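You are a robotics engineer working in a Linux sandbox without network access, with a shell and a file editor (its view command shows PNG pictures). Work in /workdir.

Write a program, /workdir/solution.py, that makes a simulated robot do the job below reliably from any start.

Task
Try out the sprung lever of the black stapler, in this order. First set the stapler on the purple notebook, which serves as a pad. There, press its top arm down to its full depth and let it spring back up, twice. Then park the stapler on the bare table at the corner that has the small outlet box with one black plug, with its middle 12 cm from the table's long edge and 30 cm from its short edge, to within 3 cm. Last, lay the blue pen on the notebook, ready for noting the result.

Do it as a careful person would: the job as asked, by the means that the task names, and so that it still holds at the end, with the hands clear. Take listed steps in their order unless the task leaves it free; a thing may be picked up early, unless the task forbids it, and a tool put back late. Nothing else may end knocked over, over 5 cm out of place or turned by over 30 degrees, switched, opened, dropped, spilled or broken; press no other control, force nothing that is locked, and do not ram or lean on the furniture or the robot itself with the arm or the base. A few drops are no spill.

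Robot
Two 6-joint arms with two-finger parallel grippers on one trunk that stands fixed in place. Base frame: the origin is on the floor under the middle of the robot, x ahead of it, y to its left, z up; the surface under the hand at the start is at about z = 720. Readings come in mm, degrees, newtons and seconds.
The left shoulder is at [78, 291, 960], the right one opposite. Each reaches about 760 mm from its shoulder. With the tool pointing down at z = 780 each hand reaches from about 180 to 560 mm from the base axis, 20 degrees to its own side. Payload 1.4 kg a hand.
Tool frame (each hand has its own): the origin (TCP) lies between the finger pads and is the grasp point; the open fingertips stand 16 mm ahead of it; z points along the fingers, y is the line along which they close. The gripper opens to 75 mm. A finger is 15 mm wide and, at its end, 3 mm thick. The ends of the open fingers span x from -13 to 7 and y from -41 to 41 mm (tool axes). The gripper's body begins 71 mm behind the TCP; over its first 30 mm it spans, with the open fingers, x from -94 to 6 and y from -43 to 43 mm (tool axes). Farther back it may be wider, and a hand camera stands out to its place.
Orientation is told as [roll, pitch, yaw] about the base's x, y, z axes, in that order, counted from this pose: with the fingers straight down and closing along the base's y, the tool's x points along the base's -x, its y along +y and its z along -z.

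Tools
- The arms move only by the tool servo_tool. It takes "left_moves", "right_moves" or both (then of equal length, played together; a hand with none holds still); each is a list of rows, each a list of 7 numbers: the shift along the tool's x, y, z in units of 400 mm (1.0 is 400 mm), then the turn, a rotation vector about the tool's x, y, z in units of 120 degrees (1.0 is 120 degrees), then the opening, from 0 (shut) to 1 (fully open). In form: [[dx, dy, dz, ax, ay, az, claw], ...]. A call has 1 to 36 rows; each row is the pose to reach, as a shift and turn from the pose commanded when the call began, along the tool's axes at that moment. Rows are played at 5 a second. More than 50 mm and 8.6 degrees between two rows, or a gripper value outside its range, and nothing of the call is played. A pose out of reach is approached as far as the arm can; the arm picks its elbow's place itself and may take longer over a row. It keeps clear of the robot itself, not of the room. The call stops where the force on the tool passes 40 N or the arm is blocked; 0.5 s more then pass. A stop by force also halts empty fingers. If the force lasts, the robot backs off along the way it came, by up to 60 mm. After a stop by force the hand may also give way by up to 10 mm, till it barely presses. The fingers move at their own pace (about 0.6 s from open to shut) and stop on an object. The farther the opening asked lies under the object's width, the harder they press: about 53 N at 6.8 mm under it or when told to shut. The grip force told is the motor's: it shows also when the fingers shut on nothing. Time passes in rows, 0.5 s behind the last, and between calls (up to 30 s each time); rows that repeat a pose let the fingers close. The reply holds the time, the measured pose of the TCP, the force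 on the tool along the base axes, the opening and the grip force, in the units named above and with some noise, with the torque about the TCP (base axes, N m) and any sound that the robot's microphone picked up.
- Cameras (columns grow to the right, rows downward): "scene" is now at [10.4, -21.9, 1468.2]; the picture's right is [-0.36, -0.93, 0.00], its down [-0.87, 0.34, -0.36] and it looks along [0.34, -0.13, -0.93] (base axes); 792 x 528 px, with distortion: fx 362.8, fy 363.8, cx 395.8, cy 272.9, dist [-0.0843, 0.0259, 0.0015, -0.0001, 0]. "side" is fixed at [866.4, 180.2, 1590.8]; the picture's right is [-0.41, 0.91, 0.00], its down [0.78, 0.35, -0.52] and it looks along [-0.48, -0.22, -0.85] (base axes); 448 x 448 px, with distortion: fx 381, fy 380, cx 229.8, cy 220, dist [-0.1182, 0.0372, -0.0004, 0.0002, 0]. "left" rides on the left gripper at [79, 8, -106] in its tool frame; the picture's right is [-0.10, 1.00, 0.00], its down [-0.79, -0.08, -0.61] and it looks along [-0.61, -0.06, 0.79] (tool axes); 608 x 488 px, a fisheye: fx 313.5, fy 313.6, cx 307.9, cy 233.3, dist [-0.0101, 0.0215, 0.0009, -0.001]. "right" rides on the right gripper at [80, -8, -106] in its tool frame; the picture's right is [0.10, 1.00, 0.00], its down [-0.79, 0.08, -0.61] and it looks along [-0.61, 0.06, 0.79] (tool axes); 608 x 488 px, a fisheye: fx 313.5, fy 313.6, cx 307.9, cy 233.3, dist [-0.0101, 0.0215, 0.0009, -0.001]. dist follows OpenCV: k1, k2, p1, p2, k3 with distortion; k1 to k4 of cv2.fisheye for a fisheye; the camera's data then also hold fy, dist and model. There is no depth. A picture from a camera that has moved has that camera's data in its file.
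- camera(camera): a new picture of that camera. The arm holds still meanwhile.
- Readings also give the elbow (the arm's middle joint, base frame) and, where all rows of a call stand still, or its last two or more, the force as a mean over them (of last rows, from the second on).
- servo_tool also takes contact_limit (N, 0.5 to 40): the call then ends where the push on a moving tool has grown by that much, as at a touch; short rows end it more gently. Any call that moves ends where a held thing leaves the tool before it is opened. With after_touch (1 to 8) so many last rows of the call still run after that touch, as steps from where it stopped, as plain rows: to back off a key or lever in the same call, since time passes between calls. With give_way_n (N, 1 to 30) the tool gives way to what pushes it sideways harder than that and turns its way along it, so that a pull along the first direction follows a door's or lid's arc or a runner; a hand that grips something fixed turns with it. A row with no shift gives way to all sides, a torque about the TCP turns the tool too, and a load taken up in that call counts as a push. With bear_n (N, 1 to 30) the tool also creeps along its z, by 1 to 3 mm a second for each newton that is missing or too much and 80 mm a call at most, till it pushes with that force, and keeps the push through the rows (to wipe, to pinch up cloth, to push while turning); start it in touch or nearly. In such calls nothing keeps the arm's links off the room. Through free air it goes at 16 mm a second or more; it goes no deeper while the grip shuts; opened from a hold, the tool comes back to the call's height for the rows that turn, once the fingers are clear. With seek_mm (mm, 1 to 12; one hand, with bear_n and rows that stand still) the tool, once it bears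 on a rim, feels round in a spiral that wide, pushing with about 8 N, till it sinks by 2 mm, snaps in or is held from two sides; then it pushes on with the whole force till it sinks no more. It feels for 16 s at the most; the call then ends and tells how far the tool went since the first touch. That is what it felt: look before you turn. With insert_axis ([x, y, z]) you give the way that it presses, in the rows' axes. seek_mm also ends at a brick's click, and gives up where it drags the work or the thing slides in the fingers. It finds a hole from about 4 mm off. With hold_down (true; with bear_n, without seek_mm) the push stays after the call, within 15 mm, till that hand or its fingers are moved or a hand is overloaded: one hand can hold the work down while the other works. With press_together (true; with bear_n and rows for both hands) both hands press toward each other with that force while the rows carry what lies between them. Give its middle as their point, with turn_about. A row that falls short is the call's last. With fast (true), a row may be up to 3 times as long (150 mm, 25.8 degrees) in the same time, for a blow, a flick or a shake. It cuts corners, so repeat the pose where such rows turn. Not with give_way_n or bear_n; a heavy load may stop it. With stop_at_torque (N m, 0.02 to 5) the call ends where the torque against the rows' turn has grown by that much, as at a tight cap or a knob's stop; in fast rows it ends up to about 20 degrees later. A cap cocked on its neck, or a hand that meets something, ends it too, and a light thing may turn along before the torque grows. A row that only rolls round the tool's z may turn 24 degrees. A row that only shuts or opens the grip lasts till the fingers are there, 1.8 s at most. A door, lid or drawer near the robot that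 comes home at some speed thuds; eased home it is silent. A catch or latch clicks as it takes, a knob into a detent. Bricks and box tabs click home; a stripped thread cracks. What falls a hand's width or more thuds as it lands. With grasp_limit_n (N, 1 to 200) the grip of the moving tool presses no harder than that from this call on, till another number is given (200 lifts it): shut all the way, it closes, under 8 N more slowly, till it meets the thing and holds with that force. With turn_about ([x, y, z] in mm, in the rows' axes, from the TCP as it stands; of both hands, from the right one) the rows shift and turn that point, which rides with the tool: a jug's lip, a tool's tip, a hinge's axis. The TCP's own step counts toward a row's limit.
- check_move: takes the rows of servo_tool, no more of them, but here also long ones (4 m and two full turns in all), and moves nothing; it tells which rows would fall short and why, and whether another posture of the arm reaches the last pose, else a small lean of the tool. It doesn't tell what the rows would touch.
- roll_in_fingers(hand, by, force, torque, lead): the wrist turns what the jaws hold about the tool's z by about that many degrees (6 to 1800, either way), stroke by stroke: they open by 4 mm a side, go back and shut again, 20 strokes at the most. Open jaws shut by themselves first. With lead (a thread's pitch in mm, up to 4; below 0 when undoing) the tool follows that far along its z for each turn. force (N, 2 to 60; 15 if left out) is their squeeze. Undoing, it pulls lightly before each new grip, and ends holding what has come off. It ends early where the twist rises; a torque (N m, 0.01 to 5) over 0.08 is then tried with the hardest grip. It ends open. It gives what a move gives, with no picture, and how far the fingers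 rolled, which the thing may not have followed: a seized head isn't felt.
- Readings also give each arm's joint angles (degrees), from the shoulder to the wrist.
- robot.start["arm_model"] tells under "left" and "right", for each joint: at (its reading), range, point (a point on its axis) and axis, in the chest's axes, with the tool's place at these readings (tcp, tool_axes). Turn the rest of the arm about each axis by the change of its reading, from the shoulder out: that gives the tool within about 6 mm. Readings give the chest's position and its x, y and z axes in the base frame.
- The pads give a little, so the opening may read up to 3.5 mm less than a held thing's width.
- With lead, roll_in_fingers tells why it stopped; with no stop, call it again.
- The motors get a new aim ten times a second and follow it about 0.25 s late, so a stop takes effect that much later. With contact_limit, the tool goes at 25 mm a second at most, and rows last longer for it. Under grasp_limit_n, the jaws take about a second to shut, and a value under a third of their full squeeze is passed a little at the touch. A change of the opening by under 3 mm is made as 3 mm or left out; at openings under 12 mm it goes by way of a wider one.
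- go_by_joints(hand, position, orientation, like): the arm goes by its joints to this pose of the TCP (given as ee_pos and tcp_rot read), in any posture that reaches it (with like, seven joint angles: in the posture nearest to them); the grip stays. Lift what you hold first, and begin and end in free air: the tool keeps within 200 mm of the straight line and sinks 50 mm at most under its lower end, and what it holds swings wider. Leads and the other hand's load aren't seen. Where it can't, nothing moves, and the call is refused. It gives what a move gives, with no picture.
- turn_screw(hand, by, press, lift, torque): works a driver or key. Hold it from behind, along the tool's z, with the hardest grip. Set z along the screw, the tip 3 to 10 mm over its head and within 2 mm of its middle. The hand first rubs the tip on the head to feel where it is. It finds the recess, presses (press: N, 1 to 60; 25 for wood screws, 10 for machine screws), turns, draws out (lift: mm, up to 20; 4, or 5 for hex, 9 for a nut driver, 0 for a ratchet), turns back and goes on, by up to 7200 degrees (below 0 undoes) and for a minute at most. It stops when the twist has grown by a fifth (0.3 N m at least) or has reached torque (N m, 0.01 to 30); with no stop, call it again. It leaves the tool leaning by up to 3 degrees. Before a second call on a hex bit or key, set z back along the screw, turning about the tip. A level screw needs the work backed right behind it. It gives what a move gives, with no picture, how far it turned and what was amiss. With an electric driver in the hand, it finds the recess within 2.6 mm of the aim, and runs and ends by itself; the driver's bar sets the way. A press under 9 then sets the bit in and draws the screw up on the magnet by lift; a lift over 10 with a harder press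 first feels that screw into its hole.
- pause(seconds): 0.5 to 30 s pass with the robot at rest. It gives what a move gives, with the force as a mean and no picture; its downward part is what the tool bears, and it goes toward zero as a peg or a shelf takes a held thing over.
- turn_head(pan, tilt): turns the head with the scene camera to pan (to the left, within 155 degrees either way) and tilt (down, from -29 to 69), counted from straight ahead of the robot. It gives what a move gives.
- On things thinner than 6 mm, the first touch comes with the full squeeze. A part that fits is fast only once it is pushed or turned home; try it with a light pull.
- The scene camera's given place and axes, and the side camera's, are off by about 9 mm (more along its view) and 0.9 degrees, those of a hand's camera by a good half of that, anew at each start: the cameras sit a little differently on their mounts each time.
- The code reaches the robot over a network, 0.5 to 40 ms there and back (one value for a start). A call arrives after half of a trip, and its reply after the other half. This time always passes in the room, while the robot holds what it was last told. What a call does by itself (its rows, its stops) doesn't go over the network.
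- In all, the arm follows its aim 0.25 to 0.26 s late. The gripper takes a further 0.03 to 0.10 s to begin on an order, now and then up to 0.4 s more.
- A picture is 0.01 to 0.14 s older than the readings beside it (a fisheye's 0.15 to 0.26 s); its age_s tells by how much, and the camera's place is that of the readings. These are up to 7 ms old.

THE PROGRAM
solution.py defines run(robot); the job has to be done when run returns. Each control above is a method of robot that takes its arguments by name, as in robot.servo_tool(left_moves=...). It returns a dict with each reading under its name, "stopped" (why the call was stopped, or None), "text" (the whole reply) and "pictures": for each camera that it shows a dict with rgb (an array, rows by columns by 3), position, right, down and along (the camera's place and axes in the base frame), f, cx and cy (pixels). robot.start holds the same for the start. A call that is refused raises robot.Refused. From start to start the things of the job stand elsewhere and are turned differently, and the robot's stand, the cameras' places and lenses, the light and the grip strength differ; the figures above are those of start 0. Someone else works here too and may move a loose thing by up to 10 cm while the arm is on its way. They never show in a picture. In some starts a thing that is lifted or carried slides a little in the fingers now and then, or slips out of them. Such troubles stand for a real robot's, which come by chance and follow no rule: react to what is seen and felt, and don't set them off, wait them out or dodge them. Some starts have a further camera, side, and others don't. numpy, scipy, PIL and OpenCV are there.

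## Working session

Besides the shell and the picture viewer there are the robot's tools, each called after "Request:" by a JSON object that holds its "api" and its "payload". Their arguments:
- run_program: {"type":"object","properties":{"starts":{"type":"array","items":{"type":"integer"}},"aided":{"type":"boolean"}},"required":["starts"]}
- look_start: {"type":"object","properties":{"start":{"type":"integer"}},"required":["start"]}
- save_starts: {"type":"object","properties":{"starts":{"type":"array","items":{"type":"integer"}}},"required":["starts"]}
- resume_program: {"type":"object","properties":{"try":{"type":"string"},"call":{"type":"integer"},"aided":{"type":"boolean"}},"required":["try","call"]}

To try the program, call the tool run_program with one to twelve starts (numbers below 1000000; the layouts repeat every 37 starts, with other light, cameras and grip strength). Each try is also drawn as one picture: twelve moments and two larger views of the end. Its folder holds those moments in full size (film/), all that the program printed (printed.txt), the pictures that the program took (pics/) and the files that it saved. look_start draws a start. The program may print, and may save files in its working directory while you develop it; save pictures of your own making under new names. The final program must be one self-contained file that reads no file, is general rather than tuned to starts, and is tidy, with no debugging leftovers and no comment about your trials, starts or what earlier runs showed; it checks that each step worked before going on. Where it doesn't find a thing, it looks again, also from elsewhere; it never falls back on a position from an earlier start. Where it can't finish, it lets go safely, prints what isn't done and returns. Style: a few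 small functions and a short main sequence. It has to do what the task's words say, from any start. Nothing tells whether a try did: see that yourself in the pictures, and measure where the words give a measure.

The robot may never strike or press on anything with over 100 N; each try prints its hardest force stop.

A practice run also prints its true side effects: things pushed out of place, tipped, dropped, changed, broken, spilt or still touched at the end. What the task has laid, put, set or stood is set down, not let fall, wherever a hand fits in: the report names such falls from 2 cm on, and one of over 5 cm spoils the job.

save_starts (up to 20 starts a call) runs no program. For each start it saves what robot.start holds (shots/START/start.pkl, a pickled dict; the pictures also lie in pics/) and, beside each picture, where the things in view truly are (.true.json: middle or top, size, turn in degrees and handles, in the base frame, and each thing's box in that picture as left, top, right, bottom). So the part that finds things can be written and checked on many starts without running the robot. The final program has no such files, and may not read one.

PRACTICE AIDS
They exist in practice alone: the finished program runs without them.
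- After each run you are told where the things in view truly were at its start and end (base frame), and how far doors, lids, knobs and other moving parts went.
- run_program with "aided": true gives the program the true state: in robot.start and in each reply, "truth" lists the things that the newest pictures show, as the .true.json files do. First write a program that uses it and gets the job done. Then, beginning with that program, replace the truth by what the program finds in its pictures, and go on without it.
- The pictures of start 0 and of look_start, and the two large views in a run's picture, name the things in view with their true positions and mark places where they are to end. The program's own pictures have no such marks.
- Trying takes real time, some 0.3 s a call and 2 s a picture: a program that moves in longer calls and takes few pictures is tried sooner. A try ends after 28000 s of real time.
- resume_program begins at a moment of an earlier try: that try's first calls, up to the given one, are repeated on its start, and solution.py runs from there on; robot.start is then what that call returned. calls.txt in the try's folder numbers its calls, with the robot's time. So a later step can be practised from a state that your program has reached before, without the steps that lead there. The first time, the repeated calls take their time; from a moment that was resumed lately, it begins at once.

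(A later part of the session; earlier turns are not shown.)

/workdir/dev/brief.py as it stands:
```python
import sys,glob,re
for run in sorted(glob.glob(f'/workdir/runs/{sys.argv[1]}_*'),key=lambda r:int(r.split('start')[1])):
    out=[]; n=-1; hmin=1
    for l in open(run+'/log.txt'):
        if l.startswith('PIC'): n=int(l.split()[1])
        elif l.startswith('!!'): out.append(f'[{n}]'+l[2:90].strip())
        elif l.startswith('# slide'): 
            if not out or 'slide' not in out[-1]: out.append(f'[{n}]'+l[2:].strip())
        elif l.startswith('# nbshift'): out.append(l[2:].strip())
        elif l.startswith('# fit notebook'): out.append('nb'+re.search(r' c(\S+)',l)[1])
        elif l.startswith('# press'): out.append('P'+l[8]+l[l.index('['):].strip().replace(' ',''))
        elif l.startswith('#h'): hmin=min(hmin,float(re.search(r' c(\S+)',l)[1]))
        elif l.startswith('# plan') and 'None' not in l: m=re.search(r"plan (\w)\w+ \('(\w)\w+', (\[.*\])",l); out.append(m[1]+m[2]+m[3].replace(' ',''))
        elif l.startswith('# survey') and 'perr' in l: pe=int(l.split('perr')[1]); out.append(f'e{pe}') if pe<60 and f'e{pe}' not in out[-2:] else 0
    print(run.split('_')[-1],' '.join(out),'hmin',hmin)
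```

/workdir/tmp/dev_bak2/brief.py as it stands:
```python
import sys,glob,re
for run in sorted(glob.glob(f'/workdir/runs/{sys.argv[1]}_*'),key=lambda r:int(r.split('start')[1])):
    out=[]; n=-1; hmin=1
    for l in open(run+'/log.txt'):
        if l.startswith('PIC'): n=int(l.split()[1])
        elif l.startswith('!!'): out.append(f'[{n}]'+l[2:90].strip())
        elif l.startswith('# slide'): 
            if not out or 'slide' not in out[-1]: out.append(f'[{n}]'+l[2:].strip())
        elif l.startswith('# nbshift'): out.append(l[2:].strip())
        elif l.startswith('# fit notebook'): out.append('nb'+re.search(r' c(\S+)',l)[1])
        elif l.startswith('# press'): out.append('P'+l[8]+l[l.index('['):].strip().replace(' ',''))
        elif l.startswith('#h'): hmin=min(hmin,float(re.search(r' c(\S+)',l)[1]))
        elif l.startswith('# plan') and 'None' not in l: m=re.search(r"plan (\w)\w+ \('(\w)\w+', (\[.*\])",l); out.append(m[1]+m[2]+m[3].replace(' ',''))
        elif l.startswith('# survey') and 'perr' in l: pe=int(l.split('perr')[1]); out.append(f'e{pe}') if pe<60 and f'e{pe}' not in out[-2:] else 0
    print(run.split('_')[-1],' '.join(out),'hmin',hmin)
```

Request:
{"api": "run_program", "payload": {"starts": [101,111,112,114,116,123]}}

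```text
start 101: the program ran to its end; ended at 818 s after 589 calls; force stops 0; side effects: none; picture: runs/028_start101/film.png
truly, at the start (base frame, mm): stapler middle [489.0, 78.0, 736.0], turned -135.0 degrees; notebook middle [329.0, -142.0, 726.0], turned 120.0 degrees; stapler arm middle [488.0, 77.0, 761.0], turned to -0.0 degrees (shut 0.0, open 9.0); table front edge top [131.0, -357.0, 720.0], turned -135.0 degrees; pen middle [624.0, 235.0, 725.0], turned 176.0 degrees; test probe middle [456.0, -257.0, 726.0], turned -135.0 degrees; printed wheel middle [545.0, -194.0, 760.0], turned to 0.0 degrees (shut 0.0, open 360.0); motor test rig middle [595.0, -143.0, 751.0], turned -135.0 degrees; speed knob middle [630.0, -90.0, 752.0], turned to 0.0 degrees (shut 0.0, open 270.0); direction switch middle [646.0, -116.0, 756.0], turned to -0.0 degrees (shut -25.0, open 25.0); USB cable middle [554.0, -312.0, 735.0]; USB plug middle [637.0, -209.0, 752.0], turned -141.0 degrees; long link middle [337.0, -436.0, 728.0], turned -127.0 degrees; black meter lead middle [658.0, -176.0, 732.0]; red meter lead middle [406.0, -428.0, 726.0]; link wire middle [692.0, -182.0, 731.0], turned -141.0 degrees
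truly, at the end (base frame, mm): stapler middle [517.0, 38.0, 736.0], turned -143.0 degrees; notebook middle [330.0, -148.0, 726.0], turned 120.0 degrees; stapler arm middle [516.0, 38.0, 761.0], turned to -0.0 degrees (shut 0.0, open 9.0); table front edge top [131.0, -357.0, 720.0], turned -135.0 degrees; pen middle [331.0, -140.0, 739.0], turned -10.0 degrees; short link middle [211.0, -551.0, 728.0], turned -155.0 degrees; insulated screwdriver middle [185.0, -514.0, 726.0], turned 135.0 degrees; long link middle [337.0, -436.0, 728.0], turned -127.0 degrees; enter key middle [373.0, -678.0, 739.0], slid to -0.0 (shut 0.0, open 2.0); red meter lead middle [406.0, -428.0, 726.0]; space bar middle [465.0, -562.0, 739.0], slid to -0.0 (shut 0.0, open 2.0); laptop middle [458.0, -601.0, 729.0], turned -142.0 degrees; circuit board middle [92.0, -643.0, 726.0], turned -130.0 degrees; laptop lid middle [550.0, -720.0, 847.0], turned to 112.1 degrees (shut 0.0, open 130.0); cross screwdriver middle [142.0, -750.0, 735.0], turned -131.0 degrees; solder dispenser middle [219.0, -806.0, 729.0], turned 145.0 degrees
truly, parts that move: stapler arm turns from 0 (shut) to 9 (open) degrees: -0 at the start, -0 to 9 on the way, -0 at the end; printed wheel turns from 0 (shut) to 360 (open) degrees: 0 at the start, 0 to 0 on the way, 0 at the end; speed knob turns from 0 (shut) to 270 (open) degrees: 0 at the start, 0 to 0 on the way, 0 at the end; direction switch turns from -25 (shut) to 25 (open) degrees: -0 at the start, -0 to -0 on the way, -0 at the end; enter key slides from 0 (shut) to 2 (open) mm: -0 at the start, -0 to -0 on the way, -0 at the end; space bar slides from 0 (shut) to 2 (open) mm: -0 at the start, -0 to -0 on the way, -0 at the end; laptop lid turns from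 0 (shut) to 130 (open) degrees: 112.1 at the start, 112.1 to 112.1 on the way, 112.1 at the end; laptop power key slides from 0 (shut) to 2 (open) mm: -0 at the start, -0 to -0 on the way, -0 at the end
Trouble with the step 'park stapler': the pen has moved
Done.

start 111: the program ran to its end; ended at 1514 s after 794 calls; force stops 0; side effects: none; picture: runs/028_start111/film.png
truly, at the start (base frame, mm): stapler middle [637.0, -5.0, 736.0], turned -135.0 degrees; notebook middle [322.0, -165.0, 726.0], turned 124.0 degrees; stapler arm middle [636.0, -6.0, 761.0], turned to -0.0 degrees (shut 0.0, open 9.0); table front edge top [202.0, -357.0, 720.0], turned -135.0 degrees; pen middle [708.0, 161.0, 725.0], turned 175.0 degrees; test probe middle [526.0, -257.0, 726.0], turned -135.0 degrees; printed wheel middle [615.0, -194.0, 760.0], turned to 0.0 degrees (shut 0.0, open 360.0); long link middle [408.0, -436.0, 728.0], turned -127.0 degrees; red meter lead middle [477.0, -428.0, 726.0]; insulated screwdriver middle [255.0, -514.0, 726.0], turned 135.0 degrees; USB cable middle [625.0, -312.0, 735.0]; motor test rig middle [666.0, -143.0, 751.0], turned -135.0 degrees
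truly, at the end (base frame, mm): stapler middle [595.0, 32.0, 744.0], turned -135.0 degrees; notebook middle [323.0, -165.0, 726.0], turned 124.0 degrees; stapler arm middle [595.0, 27.0, 768.0], turned to -0.0 degrees (shut 0.0, open 9.0); table front edge top [202.0, -357.0, 720.0], turned -135.0 degrees; pen middle [579.0, 42.0, 725.0], turned -161.0 degrees; short link middle [281.0, -551.0, 728.0], turned -155.0 degrees; insulated screwdriver middle [255.0, -514.0, 726.0], turned 135.0 degrees; long link middle [408.0, -436.0, 728.0], turned -127.0 degrees; circuit board middle [163.0, -643.0, 726.0], turned -130.0 degrees; enter key middle [444.0, -678.0, 739.0], slid to -0.0 (shut 0.0, open 2.0); red meter lead middle [477.0, -428.0, 726.0]; cross screwdriver middle [212.0, -750.0, 735.0], turned -131.0 degrees; space bar middle [535.0, -562.0, 739.0], slid to -0.0 (shut 0.0, open 2.0); laptop middle [529.0, -601.0, 729.0], turned -142.0 degrees; solder dispenser middle [290.0, -806.0, 729.0], turned 145.0 degrees; laptop lid middle [621.0, -721.0, 847.0], turned to 112.1 degrees (shut 0.0, open 130.0)
truly, parts that move: stapler arm turns from 0 (shut) to 9 (open) degrees: -0 at the start, -0 to 9 on the way, -0 at the end; printed wheel turns from 0 (shut) to 360 (open) degrees: 0 at the start, 0 to 0 on the way, 0 at the end; enter key slides from 0 (shut) to 2 (open) mm: -0 at the start, -0 to -0 on the way, -0 at the end; space bar slides from 0 (shut) to 2 (open) mm: -0 at the start, -0 to -0 on the way, -0 at the end; laptop lid turns from 0 (shut) to 130 (open) degrees: 112.1 at the start, 112.1 to 112.1 on the way, 112.1 at the end; speed knob turns from 0 (shut) to 270 (open) degrees: 0 at the start, 0 to 0 on the way, 0 at the end; test button slides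 from 0 (shut) to 2 (open) mm: -0 at the start, -0 to -0 on the way, -0 at the end; direction switch turns from -25 (shut) to 25 (open) degrees: -0 at the start, -0 to -0 on the way, -0 at the end
Trouble with the step 'set stapler on notebook': the stapler slid in the fingers and was set down to be gripped anew
Trouble with the step 'lay pen on notebook': the pen was not found
Trouble with the step 'lay pen on notebook': the pen was not found
Trouble with the step 'lay pen on notebook': the pen was not found
Trouble with the step 'lay pen on notebook': the pen was not found
Trouble with the step 'lay pen on notebook': the pen was not found
Trouble with the step 'lay pen on notebook': the pen was not found
Trouble with the step 'lay pen on notebook': the pen was not found
Trouble with the step 'lay pen on notebook': the pen was not found
Trouble with the step 'lay pen on notebook': the pen was not found
Trouble with the step 'lay pen on notebook': the pen was not found
Trouble with the step 'lay pen on notebook': the pen was not found
Trouble with the step 'lay pen on notebook': the pen was not found
Trouble with the step 'lay pen on notebook': the pen was not found
Trouble with the step 'lay pen on notebook': the pen was not found
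Trouble with the step 'lay pen on notebook': the pen was not found
Trouble with the step 'lay pen on notebook': the pen was not found
Trouble with the step 'lay pen on notebook': the pen was not found
Not done: lay pen on notebook

start 112: the program ran to its end; ended at 1514 s after 761 calls; force stops 0; side effects: none; picture: runs/028_start112/film.png
truly, at the start (base frame, mm): stapler middle [473.0, 22.0, 736.0], turned -135.0 degrees; notebook middle [289.0, -191.0, 726.0], turned 135.0 degrees; stapler arm middle [472.0, 21.0, 761.0], turned to -0.0 degrees (shut 0.0, open 9.0); table front edge top [166.0, -392.0, 720.0], turned -135.0 degrees; pen middle [686.0, 204.0, 725.0], turned 24.0 degrees; test probe middle [491.0, -293.0, 726.0], turned -135.0 degrees; printed wheel middle [580.0, -229.0, 760.0], turned to 0.0 degrees (shut 0.0, open 360.0); motor test rig middle [631.0, -178.0, 751.0], turned -135.0 degrees; speed knob middle [665.0, -125.0, 752.0], turned to 0.0 degrees (shut 0.0, open 270.0); direction switch middle [682.0, -151.0, 756.0], turned to -0.0 degrees (shut -25.0, open 25.0); USB cable middle [590.0, -347.0, 735.0]; long link middle [373.0, -472.0, 728.0], turned -127.0 degrees; USB plug middle [672.0, -244.0, 752.0], turned -141.0 degrees; red meter lead middle [442.0, -463.0, 726.0]; black meter lead middle [693.0, -212.0, 732.0]
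truly, at the end (base frame, mm): stapler middle [548.0, 4.0, 746.0], turned -133.0 degrees; notebook middle [289.0, -191.0, 726.0], turned 135.0 degrees; stapler arm middle [543.0, 2.0, 771.0], turned to -0.0 degrees (shut 0.0, open 9.0); table front edge top [166.0, -392.0, 720.0], turned -135.0 degrees; pen middle [554.0, 8.0, 726.0], turned -95.0 degrees; insulated screwdriver middle [220.0, -549.0, 726.0], turned 135.0 degrees; short link middle [246.0, -587.0, 728.0], turned -155.0 degrees; long link middle [373.0, -472.0, 728.0], turned -127.0 degrees; red meter lead middle [442.0, -463.0, 726.0]; enter key middle [409.0, -713.0, 739.0], slid to -0.0 (shut 0.0, open 2.0); circuit board middle [127.0, -679.0, 726.0], turned -130.0 degrees; space bar middle [500.0, -598.0, 739.0], slid to -0.0 (shut 0.0, open 2.0); laptop middle [493.0, -636.0, 729.0], turned -142.0 degrees; cross screwdriver middle [177.0, -785.0, 735.0], turned -131.0 degrees; laptop lid middle [585.0, -756.0, 847.0], turned to 112.1 degrees (shut 0.0, open 130.0); solder dispenser middle [255.0, -841.0, 729.0], turned 145.0 degrees
truly, parts that move: stapler arm turns from 0 (shut) to 9 (open) degrees: -0 at the start, -0 to 9 on the way, -0 at the end; printed wheel turns from 0 (shut) to 360 (open) degrees: 0 at the start, 0 to 0 on the way, 0 at the end; speed knob turns from 0 (shut) to 270 (open) degrees: 0 at the start, 0 to 0 on the way, 0 at the end; direction switch turns from -25 (shut) to 25 (open) degrees: -0 at the start, -0 to -0 on the way, -0 at the end; enter key slides from 0 (shut) to 2 (open) mm: -0 at the start, -0 to -0 on the way, -0 at the end; space bar slides from 0 (shut) to 2 (open) mm: -0 at the start, -0 to -0 on the way, -0 at the end; laptop lid turns from 0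 (shut) to 130 (open) degrees: 112.1 at the start, 112.1 to 112.1 on the way, 112.1 at the end; meter dial turns from 0 (shut) to 270 (open) degrees: 0 at the start, 0 to 0 on the way, 0 at the end
Trouble with the step 'lay pen on notebook': the pen was not found
Trouble with the step 'lay pen on notebook': the pen was not found
Trouble with the step 'lay pen on notebook': the pen was not found
Trouble with the step 'lay pen on notebook': the pen was not found
Trouble with the step 'lay pen on notebook': the pen was not found
Trouble with the step 'lay pen on notebook': the pen was not found
Trouble with the step 'lay pen on notebook': the pen was not found
Trouble with the step 'lay pen on notebook': the pen was not found
Trouble with the step 'lay pen on notebook': the pen was not found
Trouble with the step 'lay pen on notebook': the pen was not found
Trouble with the step 'lay pen on notebook': the pen was not found
Trouble with the step 'lay pen on notebook': the pen was not found
Trouble with the step 'lay pen on notebook': the pen was not found
Trouble with the step 'lay pen on notebook': the pen was not found
Trouble with the step 'lay pen on notebook': the pen was not found
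Trouble with the step 'lay pen on notebook': the pen was not found
Trouble with the step 'lay pen on notebook': the pen was not found
Trouble with the step 'lay pen on notebook': the pen was not found
Not done: lay pen on notebook

start 114: the program ran to its end; ended at 716 s after 496 calls; force stops 0; side effects: none; picture: runs/028_start114/film.png
truly, at the start (base frame, mm): stapler middle [549.0, 76.0, 736.0], turned -135.0 degrees; notebook middle [345.0, -90.0, 726.0], turned 30.0 degrees; stapler arm middle [548.0, 75.0, 761.0], turned to -0.0 degrees (shut 0.0, open 9.0); table front edge top [166.0, -322.0, 720.0], turned -135.0 degrees; pen middle [613.0, 231.0, 725.0], turned -130.0 degrees; test probe middle [491.0, -222.0, 726.0], turned -135.0 degrees; printed wheel middle [580.0, -158.0, 760.0], turned to 0.0 degrees (shut 0.0, open 360.0); long link middle [373.0, -401.0, 728.0], turned -127.0 degrees; motor test rig middle [631.0, -107.0, 751.0], turned -135.0 degrees; speed knob middle [665.0, -54.0, 752.0], turned to 0.0 degrees (shut 0.0, open 270.0)
truly, at the end (base frame, mm): stapler middle [543.0, 73.0, 736.0], turned -128.0 degrees; notebook middle [345.0, -90.0, 726.0], turned 30.0 degrees; stapler arm middle [543.0, 72.0, 761.0], turned to -0.0 degrees (shut 0.0, open 9.0); table front edge top [166.0, -322.0, 720.0], turned -135.0 degrees; pen middle [350.0, -108.0, 738.0], turned -83.0 degrees; short link middle [246.0, -516.0, 728.0], turned -155.0 degrees; insulated screwdriver middle [220.0, -478.0, 726.0], turned 135.0 degrees; enter key middle [409.0, -642.0, 739.0], slid to -0.0 (shut 0.0, open 2.0); circuit board middle [127.0, -608.0, 726.0], turned -130.0 degrees; long link middle [373.0, -401.0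, 728.0], turned -127.0 degrees; cross screwdriver middle [177.0, -714.0, 735.0], turned -131.0 degrees; space bar middle [500.0, -527.0, 739.0], slid to -0.0 (shut 0.0, open 2.0); laptop middle [493.0, -565.0, 729.0], turned -142.0 degrees; red meter lead middle [442.0, -392.0, 726.0]; solder dispenser middle [255.0, -770.0, 729.0], turned 145.0 degrees; laptop lid middle [585.0, -685.0, 847.0], turned to 112.1 degrees (shut 0.0, open 130.0)
truly, parts that move: stapler arm turns from 0 (shut) to 9 (open) degrees: -0 at the start, -0 to 9 on the way, -0 at the end; printed wheel turns from 0 (shut) to 360 (open) degrees: 0 at the start, 0 to 22.4 on the way, 22.2 at the end; speed knob turns from 0 (shut) to 270 (open) degrees: 0 at the start, 0 to 0 on the way, 0 at the end; enter key slides from 0 (shut) to 2 (open) mm: -0 at the start, -0 to -0 on the way, -0 at the end; space bar slides from 0 (shut) to 2 (open) mm: -0 at the start, -0 to -0 on the way, -0 at the end; laptop lid turns from 0 (shut) to 130 (open) degrees: 112.1 at the start, 112.1 to 112.1 on the way, 112.1 at the end; laptop power key slides from 0 (shut) to 2 (open) mm: -0 at the start, -0 to -0 on the way, -0 at the end; test button slides from 0 (shut) to 2 (open) mm: -0 at the start, -0 to -0 on the way, -0 at the end
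Trouble with the step 'park stapler': the pen has moved
Trouble with the step 'lay pen on notebook': the fingers did not close on the pen
Done.

start 116: the program ran to its end; ended at 974 s after 719 calls; force stops 0; side effects: none; picture: runs/028_start116/film.png
truly, at the start (base frame, mm): stapler middle [499.0, -53.0, 736.0], turned -135.0 degrees; notebook middle [260.0, -278.0, 726.0], turned -47.0 degrees; stapler arm middle [498.0, -54.0, 761.0], turned to -0.0 degrees (shut 0.0, open 9.0); table front edge top [95.0, -392.0, 720.0], turned -135.0 degrees; pen middle [569.0, 196.0, 725.0], turned -80.0 degrees; test probe middle [420.0, -293.0, 726.0], turned -135.0 degrees; printed wheel middle [509.0, -229.0, 760.0], turned to 0.0 degrees (shut 0.0, open 360.0); USB cable middle [519.0, -347.0, 735.0]; motor test rig middle [560.0, -178.0, 751.0], turned -135.0 degrees; USB plug middle [601.0, -244.0, 752.0], turned -141.0 degrees; long link middle [302.0, -472.0, 728.0], turned -127.0 degrees; red meter lead middle [371.0, -463.0, 726.0]; speed knob middle [595.0, -125.0, 752.0], turned to 0.0 degrees (shut 0.0, open 270.0); black meter lead middle [622.0, -212.0, 732.0]; meter dial middle [562.0, -414.0, 755.0], turned to 0.0 degrees (shut 0.0, open 270.0); wire connector middle [672.0, -361.0, 881.0], turned -147.0 degrees
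truly, at the end (base frame, mm): stapler middle [473.0, 5.0, 736.0], turned -72.0 degrees; notebook middle [260.0, -278.0, 726.0], turned -47.0 degrees; stapler arm middle [474.0, 4.0, 761.0], turned to -0.0 degrees (shut 0.0, open 9.0); table front edge top [95.0, -392.0, 720.0], turned -135.0 degrees; pen middle [252.0, -257.0, 737.0], turned -83.0 degrees; long link middle [302.0, -472.0, 728.0], turned -127.0 degrees; red meter lead middle [371.0, -463.0, 726.0]; insulated screwdriver middle [149.0, -549.0, 726.0], turned 135.0 degrees; short link middle [175.0, -587.0, 728.0], turned -155.0 degrees; space bar middle [429.0, -598.0, 739.0], slid to -0.0 (shut 0.0, open 2.0); laptop middle [423.0, -636.0, 729.0], turned -142.0 degrees; enter key middle [338.0, -713.0, 739.0], slid to -0.0 (shut 0.0, open 2.0); laptop lid middle [514.0, -756.0, 847.0], turned to 112.1 degrees (shut 0.0, open 130.0); test probe middle [420.0, -293.0, 726.0], turned -135.0 degrees; meter dial middle [562.0, -414.0, 755.0], turned to 0.0 degrees (shut 0.0, open 270.0); circuit board middle [57.0, -679.0, 726.0], turned -130.0 degrees
truly, parts that move: stapler arm turns from 0 (shut) to 9 (open) degrees: -0 at the start, -0 to 9 on the way, -0 at the end; printed wheel turns from 0 (shut) to 360 (open) degrees: 0 at the start, 0 to 0 on the way, 0 at the end; speed knob turns from 0 (shut) to 270 (open) degrees: 0 at the start, 0 to 0 on the way, 0 at the end; meter dial turns from 0 (shut) to 270 (open) degrees: 0 at the start, 0 to 0 on the way, 0 at the end; space bar slides from 0 (shut) to 2 (open) mm: -0 at the start, -0 to -0 on the way, -0 at the end; enter key slides from 0 (shut) to 2 (open) mm: -0 at the start, -0 to -0 on the way, -0 at the end; laptop lid turns from 0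 (shut) to 130 (open) degrees: 112.1 at the start, 112.1 to 112.1 on the way, 112.1 at the end; test button slides from 0 (shut) to 2 (open) mm: -0 at the start, -0 to -0 on the way, -0 at the end
Trouble with the step 'set stapler on notebook': the stapler slid in the fingers and was set down to be gripped anew
Trouble with the step 'park stapler': the right hand did not get where it was sent
Done.

start 123: the program ran to its end; ended at 818 s after 597 calls; force stops 0; side effects: none; picture: runs/028_start123/film.png
truly, at the start (base frame, mm): stapler middle [424.0, -41.0, 736.0], turned -135.0 degrees; notebook middle [325.0, -252.0, 726.0], turned 33.0 degrees; stapler arm middle [423.0, -42.0, 761.0], turned to -0.0 degrees (shut 0.0, open 9.0); table front edge top [131.0, -428.0, 720.0], turned -135.0 degrees; pen middle [564.0, 66.0, 725.0], turned -46.0 degrees; test probe middle [456.0, -328.0, 726.0], turned -135.0 degrees; printed wheel middle [545.0, -264.0, 760.0], turned to 0.0 degrees (shut 0.0, open 360.0); motor test rig middle [595.0, -214.0, 751.0], turned -135.0 degrees; speed knob middle [630.0, -160.0, 752.0], turned to 0.0 degrees (shut 0.0, open 270.0); USB cable middle [554.0, -383.0, 735.0]; USB plug middle [637.0, -279.0, 752.0], turned -141.0 degrees; long link middle [337.0, -507.0, 728.0], turned -127.0 degrees; red meter lead middle [406.0, -498.0, 726.0]; black meter lead middle [657.0, -247.0, 732.0]; meter dial middle [597.0, -450.0, 755.0], turned to 0.0 degrees (shut 0.0, open 270.0); wire connector middle [707.0, -396.0, 881.0], turned -147.0 degrees
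truly, at the end (base frame, mm): stapler middle [508.0, -33.0, 736.0], turned -155.0 degrees; notebook middle [325.0, -252.0, 726.0], turned 33.0 degrees; stapler arm middle [507.0, -34.0, 761.0], turned to -0.0 degrees (shut 0.0, open 9.0); table front edge top [131.0, -428.0, 720.0], turned -135.0 degrees; pen middle [330.0, -238.0, 737.0], turned -46.0 degrees; long link middle [337.0, -507.0, 728.0], turned -127.0 degrees; insulated screwdriver middle [185.0, -584.0, 726.0], turned 135.0 degrees; short link middle [210.0, -622.0, 728.0], turned -155.0 degrees; red meter lead middle [406.0, -498.0, 726.0]; space bar middle [464.0, -633.0, 739.0], slid to -0.0 (shut 0.0, open 2.0); laptop middle [458.0, -672.0, 729.0], turned -142.0 degrees; enter key middle [373.0, -748.0, 739.0], slid to -0.0 (shut 0.0, open 2.0); test probe middle [456.0, -328.0, 726.0], turned -135.0 degrees; circuit board middle [92.0, -714.0, 726.0], turned -130.0 degrees; laptop lid middle [550.0, -791.0, 847.0], turned to 112.1 degrees (shut 0.0, open 130.0); USB cable middle [554.0, -383.0, 735.0]
truly, parts that move: stapler arm turns from 0 (shut) to 9 (open) degrees: -0 at the start, -0 to 9 on the way, -0 at the end; printed wheel turns from 0 (shut) to 360 (open) degrees: 0 at the start, 0 to 0 on the way, 0 at the end; speed knob turns from 0 (shut) to 270 (open) degrees: 0 at the start, 0 to 0 on the way, 0 at the end; meter dial turns from 0 (shut) to 270 (open) degrees: 0 at the start, 0 to 0 on the way, 0 at the end; space bar slides from 0 (shut) to 2 (open) mm: -0 at the start, -0 to -0 on the way, -0 at the end; enter key slides from 0 (shut) to 2 (open) mm: -0 at the start, -0 to -0 on the way, -0 at the end; laptop lid turns from 0 (shut) to 130 (open) degrees: 112.1 at the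 start, 112.1 to 112.1 on the way, 112.1 at the end; test button slides from 0 (shut) to 2 (open) mm: -0 at the start, -0 to -0 on the way, -0 at the end
Trouble with the step 'park stapler': the right hand did not get where it was sent
Done.
```

```bash
cd /workdir/dev && python3 brief.py 028 | cut -c1-1500; cat lg.py; grep -v "send/" ../runs/028_start111/log.txt | grep -v "^PIC" | grep -v "^#h" | cut -c1-220 | sed -n 1,120p
```

```text
start101 e49 sr[0,31,0,-5,0] nb0.41 Pr[0,18,0,0,0] [26]inject pen on spot pl[180,31,0,0,4] [28]next_look the pen has moved [29]inject pen on spot pl[192,36,0,0,4] pl[180,31,0,18,4] [38]inject pen beside pr[192,31,0,0,4] pl[180,41,0,-18,5] [42]inject park beside pen 0.0 sr[0,25,0,-5,0] e11 [62]gap 4.503013192124584 sr[180,31,0,8,0] nb0.46 pl[36,36,7,0,4] sr[0,25,0,-5,0] e5 [99]gap 55.06605270189032 pl[0,36,0,18,4] nb0.43 e5 hmin 0.57
start111 sr[0,45,0,-18,0] [8]inject slide [np.int64(2), np.int64(3)] [13]move_thing the stapler slid in the fingers and was set down to be gripped anew sr[0,31,0,-5,0] nb0.40 Pr[0,18,0,0,0] [38]inject pen on spot pl[180,41,0,36,5] pl[180,41,0,18,5] [46]inject pen beside pr[180,41,0,18,5] pr[180,41,0,18,5] pl[180,41,0,18,5] [50]inject park beside pen 0.0 sr[0,36,0,-18,0] e19 [78]gap inf [78]move_thing the pen was not found e19 [88]gap inf [88]move_thing the pen was not found e19 [98]gap inf [98]move_thing the pen was not found e19 [108]gap inf [108]move_thing the pen was not found e19 [118]gap inf [118]move_thing the pen was not found e19 [128]gap inf [128]move_thing the pen was not found e19 [138]gap inf [138]move_thing the pen was not found e19 [148]gap inf [148]move_thing the pen was not found e19 [158]gap inf [158]move_thing the pen was not found e19 [168]gap inf [168]move_thing the pen was not found e19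 [178]gap inf [178]move_thing the pen was not found e19 [188]gap inf [188]move_thing the pen was not found e19 [198]gap inf [198]move_thing the pen was not found e19 [208]gap inf [208]move_thing the pen was not found e19 [218]gap inf [218]move_thing the pen was not found e19 [228]gap inf [228]move_thing the pen was not found e19 [238]gap inf [238]move_thing the pen was not found hmin 0.62
start112 sr[180,25,0,-5,0] nb0.32 Pr[0,10,0,18,0] [27]inject pen on spot pl[-12,41,0,-18,5] pl[-12,41,0,-18,5] [36]inject pen beside pr[180,36,0,0,4] pr[180,36,0,0,4] pr[168,36,0,0,4] pl[0,45,0,-18,5] [40]inject park beside pen 0.0 sr[10,31,0,8,0] [53]slide [ 1.6  1.7 -5.2] e7 [67]gap inf [67]move_thing the pen was not found e7 [77]gap inf [77]move_thing the pen was not found e8 [87]gap inf [87]move_thing the pen was not found e8 [97]gap inf [97]move_thing the pen was not found e7 [107]gap inf [107]move_thing the pen was not found e7 [117]gap inf [117]move_thing the pen was not found e7 [127]gap inf [127]move_thing the pen was not found e8 [137]gap inf [137]move_thing the pen was not found e7 [147]gap inf [147]move_thing the pen was not found e7 [157]gap inf [157]move_thing the pen was not found e7 [167]gap inf [167]move_thing the pen was not found e7 [177]gap inf [177]move_thing the pen was not found e7 [187]gap inf [187]move_thing the pen was not found e7 [197]gap inf [197]move_thing the pen was not found e7 [207]gap inf [207]move_thing the pen was not found e8 [217]gap inf [217]move_thing the pen was not found e7 [227]gap inf [227]move_thing the pen was not found e7 [237]gap inf [237]move_thing the pen was not found hmin 0.47
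start114 e7 sr[180,41,0,8,0] nb0.43 Pr[0,18,0,0,0] [26]inject pen on spot pl[168,36,0,0,4] [28]next_look the pen has moved [29]inject pen on spot pl[156,31,0,0,4] pl[180,36,0,18,4] [37]inject pen beside pr[180,36,0,18,4] pl[180,36,0,18,4] [41]inject park beside pen 0.0 sr[0,36,0,-18,0] e10 [61]gap 25.003673105368293 pr[226,41,-7,36,5] [64]pick_up the fingers did not close on the pen e8 [69]gap 26.473007407169064 pr[216,41,-7,36,5] nb0.62 nbshift [  4.2 -23.7   0. ] e36 sr[0,41,0,-5,0] e6 hmin 0.55
start116 e57 sr[0,18,0,-5,0] [9]inject slide [np.int64(2)] [13]move_thing the stapler slid in the fingers and was set down to be gripped anew sr[0,10,0,8,0] nb0.44 Pr[0,3,0,18,0] [37]inject pen on spot pl[12,31,0,0,4] pl[0,31,0,0,4] [47]inject pen beside pr[36,49,7,-18,6] [52]move_thing the right hand did not get where it was sent [53]inject pen beside pr[24,49,0,-52,6] [57]inject park beside pen 6.082211762165112 sr[10,18,0,8,0] e10 [81]gap 4.853706195196608 sr[0,25,0,-5,0] nb0.49 pl[-24,36,-7,0,4] sl[180,41,0,8,0] e7 [125]gap 78.5639483392388 pl[-24,41,0,0,5] nb0.47 nbshift [ 1.9 25.3  0. ] e7 hmin 0.5
start123 sr[180,18,0,-5,0] nb0.42 Pr[0,18,0,0,0] [25]inject pen on spot pl[0,31,0,0,4] pl[0,36,0,-18,4] [33]inject pen beside pr[46,49,7,-18,6] [36]move_thing the right hand did not get where it was sent [37]inject pen beside pr[12,45,7,-52,5] [41]inject park beside pen 15.856870590922611 sr[0,25,0,8,0] e4 [58]gap 13.64897137190135 sr[0,25,0,-5,0] nb0.46 pl[-36,41,-7,0,5] sr[0,25,0,8,0] e4 [97]gap 56.76356902717593 pl[-12,41,0,0,5] nb0.62 e4 hmin 0.44
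import sys,re,glob
run=sorted(glob.glob(f'/workdir/runs/*{sys.argv[1]}'))[-1]
L=open(f'{run}/log.txt').read().split('\n'); full=len(sys.argv)>2
a,b=(int(sys.argv[2]),int(sys.argv[3])) if full else (-1,999); n=-1; out=[]; last=None
for l in L:
    if l.startswith('PIC'): n=int(l.split()[1])
    if not a<=n<b or not l: continue
    m=re.match(r'\s+(\w) send/(\S+) (\d+) \[(.*)\] Fz (\S+) gap (\S+)',l)
    if m:
        if not full: continue
        w=m[2].split('/')[0]; w='wd' if 'withdraw' in m[2] else w; p=[round(float(v)) for v in m[4].split()]
        t=f"({p[0]},{p[1]},{p[2]} F{float(m[5]):.0f}"+(f" g{m[6]})" if last is None or abs(float(m[6])-last[1])>.4 else ')')
        if last and last[0]==w and out[-1][0]==' ': out[-1]+=t
        else: out.append(f' {m[1]} {w} '+t)
        last=(w,float(m[6]))
    elif l.startswith(('PIC','#h')) and not full: continue
    else: out.append((f'[{n}]' if l.startswith(('!!','## ')) else '')+re.sub(r'\.0\b','',l).replace(', ',',').replace('np.float64','').replace('np.float32',''))
print(run); print('\n'.join(out))
# mount [ 0.3  0.2  0.8 -1.1  0.7 10. ]
# survey notebook(321,-162,720 y34)[0.91] stapler(639,-4,720 y44)[0.73, 0.3] pen(714,160,720 y176)[0.62, 0.26] park [584.3  37.2] bias [0. 0.] [0. 0.] perr 68
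## STEP set_stapler_on_notebook presses 0
# plan stapler ('right', [0, 45, 0, -18, 0], '(321,-162,733 y72)', 43)
# fit stapler (639,-4,720 y44)->(645,-0,720 y42) s7024 c0.87 [-2.2 -0.3 -0.4]
# fit stapler (639,-4,720 y-136)->(642,-6,720 y-137) s6643 c0.83 [-5.6  1.2 -0.6]
# fit stapler (645,-0,721 y42)->(641,2,721 y42) s15095 c0.73 [-2.5 -0.5  0.8]
# fit stapler (641,2,721 y42)->(638,-3,721 y42) s18130 c0.72 [-2.1 -2.2  1.3]
!! inject slide [np.int64(2), np.int64(3)]
!! move_thing the stapler slid in the fingers and was set down to be gripped anew
# survey notebook(321,-162,720 y34)[0.92] stapler(564,-42,720 y48)[0.71, 0.29] pen(714,160,720 y176)[0.63, 0.26] park [584.3  37.2] bias [0. 0.] [6.3 3.4] perr 82
## STEP set_stapler_on_notebook presses 0
# plan stapler ('right', [0, 31, 0, -5, 0], '(321,-162,733 y60)', 43)
# fit stapler (570,-38,720 y48)->(567,-41,720 y47) s7629 c0.86 [-3.1  0.5 -4. ]
# fit stapler (570,-38,720 y-132)->(565,-46,720 y-132) s7213 c0.83 [-6.3  1.6 -4.6]
# fit stapler (567,-41,719 y47)->(564,-37,719 y47) s13128 c0.70 [-3.2  0.3 -0.9]
# fit stapler (564,-37,719 y47)->(564,-37,719 y47) s12964 c0.70 [-3.3  0.3 -0.1]
# fit stapler (564,-37,720 y47)->(563,-41,720 y47) s22310 c0.70 [-2.5 -0.4 -0.4]
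# fit notebook (322,-159,720 y34)->(316,-163,720 y33) s39267 c0.40 [-0.1 -0.6  1.4]
# survey notebook(321,-161,720 y35)[0.79] stapler(328,-166,733 y63)[0.76, 0.3] pen(714,160,720 y176)[0.63, 0.26] park [584.3  37.2] bias [0. 0.] [0. 0.] perr 327
## STEP press_stapler_twice presses 0
# press right [0, 18, 0, 0, 0]
# fit stapler (328,-166,733 y63)->(332,-162,733 y60) s6222 c0.79 [-3.2  0.5 -8.3]
# fit stapler (328,-166,733 y-117)->(333,-165,733 y-119) s5832 c0.75 [-4.6 -0.1 -6.5]
# fit stapler (332,-162,730 y60)->(326,-161,730 y60) s13199 c0.79 [-3.2  0.8 -2.7]
# fit stapler (326,-161,730 y60)->(326,-162,730 y60) s13965 c0.82 [-3.   1.1 -2.9]
# fit stapler (326,-162,729 y60)->(327,-162,729 y59) s13851 c0.82 [-3.   1.1 -1.9]
# fit stapler (327,-162,730 y59)->(329,-161,730 y59) s13855 c0.83 [-2.7  1.1 -2.7]
# survey notebook(322,-161,720 y34)[0.79] stapler(329,-165,733 y63)[0.76, 0.29] pen(714,160,720 y176)[0.63, 0.26] park [584.3  37.2] bias [0. 0.] [0. 0.] perr 326
## STEP park_stapler presses 2
!! inject pen on spot
# plan pen ('left', [180, 41, 0, 36, 5], '(584,37,720 y-180)', 32)
# fit pen (714,160,720 y176)->(710,215,720 y179) s-22 c0.00 [-1.1  0.2  1.1]
# fit pen (714,160,720 y-4)->(711,217,720 y-1) s-23 c0.00 [-1.2  0.1  0.9]
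# fit pen (729,156,720 y0)->(774,155,720 y-4) s205 c0.70 [-0.3 -4.7  3.6]
# fit pen (729,156,720 y-180)->(735,158,720 y176) s574 c0.83 [ 0.2 -1.6 -7.6]
# fit pen (735,158,713 y176)->(725,156,713 y176) s1416 c0.82 [ 0.7 -2.   2.6]
# fit pen (725,156,717 y176)->(721,154,717 y176) s911 c0.66 [-0.5 -1.9  0.6]
# survey notebook(321,-161,720 y34)[0.79] stapler(329,-165,733 y63)[0.76, 0.29] pen(583,35,720 y179)[0.66, 0.25] park [584.3  37.2] bias [0. 0.] [0. 0.] perr 326
## STEP park_stapler presses 2
# plan pen ('left', [180, 41, 0, 18, 5], '(684,157,720 y-180)', 32)
# fit pen (583,35,720 y179)->(605,32,720 y180) s693 c0.84 [ 0.3 -1.9 -4.7]
# fit pen (583,35,720 y-1)->(576,94,720 y3) s-31 c0.00 [-1.2  0.   1.1]
# fit pen (605,32,715 y180)->(593,28,715 y180) s2065 c0.84 [ 0.9 -2.1  2.6]
# fit pen (593,28,718 y180)->(590,29,718 y180) s1266 c0.67 [-0.8 -2.2  0.4]
# survey notebook(321,-161,720 y34)[0.79] stapler(329,-165,733 y63)[0.76, 0.3] pen(689,151,720 y179)[0.63, 0.25] park [584.3  37.2] bias [0. 0.] [0. 0.] perr 326
## STEP park_stapler presses 2
!! inject pen beside
# plan pen None
# plan pen ('right', [180, 41, 0, 18, 5], '(608,14,720 y-135)', 32)
# plan pen None
# plan pen ('right', [180, 41, 0, 18, 5], '(608,14,720 y-135)', 32)
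# plan pen ('left', [180, 41, 0, 18, 5], '(584,37,720 y-156)', 32)
# fit pen (689,151,720 y179)->(709,147,720 y180) s713 c0.84 [ 0.1 -1.9 -6.8]
# fit pen (689,151,720 y-1)->(682,211,720 y2) s-32 c0.00 [-1.4  0.   1.1]
# fit pen (709,147,714 y180)->(700,144,714 y180) s1919 c0.84 [ 0.8 -1.7  1.5]
# fit pen (700,144,717 y180)->(698,146,717 y180) s1332 c0.71 [-0.8 -2.1  0.3]
# survey notebook(322,-161,720 y34)[0.79] stapler(329,-165,733 y63)[0.76, 0.29] pen(581,31,720 y-157)[0.7, 0.25] park [584.3  37.2] bias [0. 0.] [0. 0.] perr 326
## STEP park_stapler presses 2
!! inject park beside pen 0.0
# plan stapler ('right', [0, 36, 0, -18, 0], '(584,37,720 y45)', 43)
# fit stapler (329,-165,733 y63)->(339,-158,733 y60) s4560 c0.71 [-0.9 -0.1 -5.8]
# fit stapler (329,-165,733 y-117)->(337,-164,733 y-119) s4325 c0.69 [-4.2  0.3 -5.9]
# fit stapler (339,-158,730 y60)->(331,-158,730 y60) s13150 c0.72 [-3.1  0.3  0.5]
# fit stapler (331,-158,732 y60)->(331,-161,732 y60) s13405 c0.75 [-3.4 -0.  -1.6]
# fit stapler (331,-161,732 y60)->(331,-161,732 y60) s18268 c0.70 [-1.9 -1.  -0.5]
# fit pen (558,21,720 y70)->(564,19,720 y63) s26 c0.18 [-3.1  2.7 -1.7]
# fit pen (558,21,720 y-110)->(571,26,720 y-110) s-2 c0.04 [-0.2  2.1  1.3]
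# fit pen (696,-192,720 y40)->(683,-179,720 y39) s-11 c0.02 [-8.4 -4.7 -9.9]
# fit pen (696,-192,720 y-140)->(719,-149,720 y-138) s41 c0.15 [-4.   3.5 -1.4]
# fit pen (621,105,720 y0)->(612,87,720 y11) s66 c0.20 [ 3.9 -1.2  4.7]
# fit pen (621,105,720 y-180)->(621,88,720 y-177) s15 c0.07 [3.2 1.  3.4]
# fit pen (750,-207,720 y30)->(783,-182,720 y31) s52 c0.31 [ 2.5 -1.5  4.9]
# fit pen (750,-207,720 y-150)->(791,-193,720 y-151) s19 c0.30 [ 3.1 -3.8  0.5]
# fit pen (744,-99,720 y20)->(740,-84,720 y19) s-1 c0.11 [-2.4 -0.   1. ]
# fit pen (744,-99,720 y-160)->(767,-92,720 y-161) s69 c0.23 [ 0.3 -3.2  5.2]
# fit pen (564,9,720 y60)->(573,12,720 y57) s-1 c0.05 [-1.1  1.6  2.2]
# fit pen (564,9,720 y-120)->(567,-16,720 y-124) s73 c0.15 [-3.7  5.4  9.6]
# fit pen (312,-810,720 y90)->(317,-790,720 y54) s49 c0.26 [1.5 0.2 4.9]
# fit pen (312,-810,720 y-90)->(297,-774,720 y-121) s46 c0.15 [ 3.8 -1.3  8.5]
# fit pen (558,18,720 y60)->(568,26,720 y58) s-3 c0.08 [-1.5  2.4  1.1]
# fit pen (558,18,720 y-120)->(568,24,720 y-122) s-2 c0.08 [-1.   2.1  1.7]
# fit pen (705,-201,720 y30)->(745,-141,720 y26) s-23 c0.05 [-7.5  4.3 -1.8]
# fit pen (705,-201,720 y-150)->(728,-159,720 y-154) s30 c0.13 [-5.7  3.1 -0.7]
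# fit pen (705,-204,720 y30)->(752,-179,720 y36) s9 c0.28 [ 2.8 -2.9  1.7]
# fit pen (705,-204,720 y-150)->(711,-144,720 y-139) s39 c0.20 [-6.6 -0.3  4.1]
# fit pen (717,-102,720 y150)->(731,-77,720 y151) s-9 c0.05 [-2.6  6.6  7.3]
# fit pen (717,-102,720 y-30)->(747,-125,720 y-36) s6 c0.19 [-1.1 -0.4  1.5]
# fit pen (564,15,720 y50)->(570,20,720 y50) s-1 c0.08 [-0.9  1.5  1.9]
# fit pen (564,15,720 y-130)->(569,18,720 y-130) s-0 c0.08 [-0.5  1.2  1.5]
# survey notebook(322,-161,720 y34)[0.92] stapler(602,32,720 y41)[0.69, 0.29] park [584.3  37.2] bias [0. 0.] [0. 0.] perr 19
## STEP lay_pen_on_notebook presses 2
!! gap inf
!! move_thing the pen was not found
# fit pen (558,18,720 y70)->(569,20,720 y66) s14 c0.16 [-2.6  1.7 -1.7]
# fit pen (558,18,720 y-110)->(571,24,720 y-109) s-1 c0.04 [-0.2  2.1  1.3]
# fit pen (624,93,720 y0)->(615,75,720 y6) s55 c0.18 [ 3.  -1.1  3.6]
# fit pen (624,93,720 y-180)->(605,55,720 y-169) s90 c0.34 [ 2.2 -4.  -2.3]
# fit pen (696,-192,720 y40)->(736,-159,720 y40) s-1 c0.09 [-3.8  5.1 -1.4]
# fit pen (696,-192,720 y-140)->(721,-154,720 y-139) s26 c0.10 [-4.   3.4 -2.8]
# fit pen (750,-207,720 y30)->(794,-186,720 y28) s52 c0.32 [ 1.8 -1.9  1.9]
# fit pen (750,-207,720 y-150)->(788,-194,720 y-153) s17 c0.30 [ 3.1 -3.4  0.6]
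# fit pen (747,-99,720 y20)->(748,-95,720 y37) s35 c0.12 [-1.9  0.8  4.7]
# fit pen (747,-99,720 y-160)->(770,-92,720 y-161) s71 c0.22 [ 0.3 -3.3  5.6]
# fit pen (567,9,720 y60)->(576,12,720 y58) s-1 c0.06 [-1.1  1.5  2. ]
# fit pen (567,9,720 y-120)->(567,-13,720 y-123) s74 c0.15 [-3.1  5.5 10.3]
# fit pen (315,-810,720 y90)->(306,-791,720 y60) s40 c0.19 [1.4 1.8 9.2]
# fit pen (315,-810,720 y-90)->(282,-775,720 y-129) s50 c0.11 [4.1 2.8 4.2]
# fit pen (558,18,720 y60)->(571,39,720 y58) s4 c0.11 [-2.9  3.6  2.6]
# fit pen (558,18,720 y-120)->(570,25,720 y-121) s-2 c0.07 [-0.9  2.4  1.5]
# fit pen (612,63,720 y30)->(619,61,720 y23) s22 c0.19 [ 0.8 -0.9 -2.3]
# fit pen (612,63,720 y-150)->(602,51,720 y-161) s74 c0.32 [ 1.3 -1.7 -4.6]
# fit pen (711,-204,720 y30)->(758,-175,720 y36) s15 c0.29 [ 3.4 -2.8 -0.1]
# fit pen (711,-204,720 y-150)->(719,-141,720 y-140) s39 c0.21 [-6.4  0.   0.7]
# fit pen (702,-102,720 y10)->(703,-66,720 y6) s-7 c0.05 [-4.6  1.9  2.9]
# fit pen (702,-102,720 y-170)->(733,-94,720 y-167) s50 c0.18 [ 2.2 -3.5  5.7]
# fit pen (933,-129,720 y0)->(933,-97,720 y-10) s16 c0.38 [-6.3 -2.5 -1.8]
# fit pen (933,-129,720 y-180)->(904,-97,720 y-171) s21 c0.18 [-4.8  2.2  0.1]
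# survey notebook(321,-161,720 y34)[0.91] stapler(603,32,720 y41)[0.67, 0.3] park [584.3  37.2] bias [0. 0.] [0. 0.] perr 19
## STEP lay_pen_on_notebook presses 2
```

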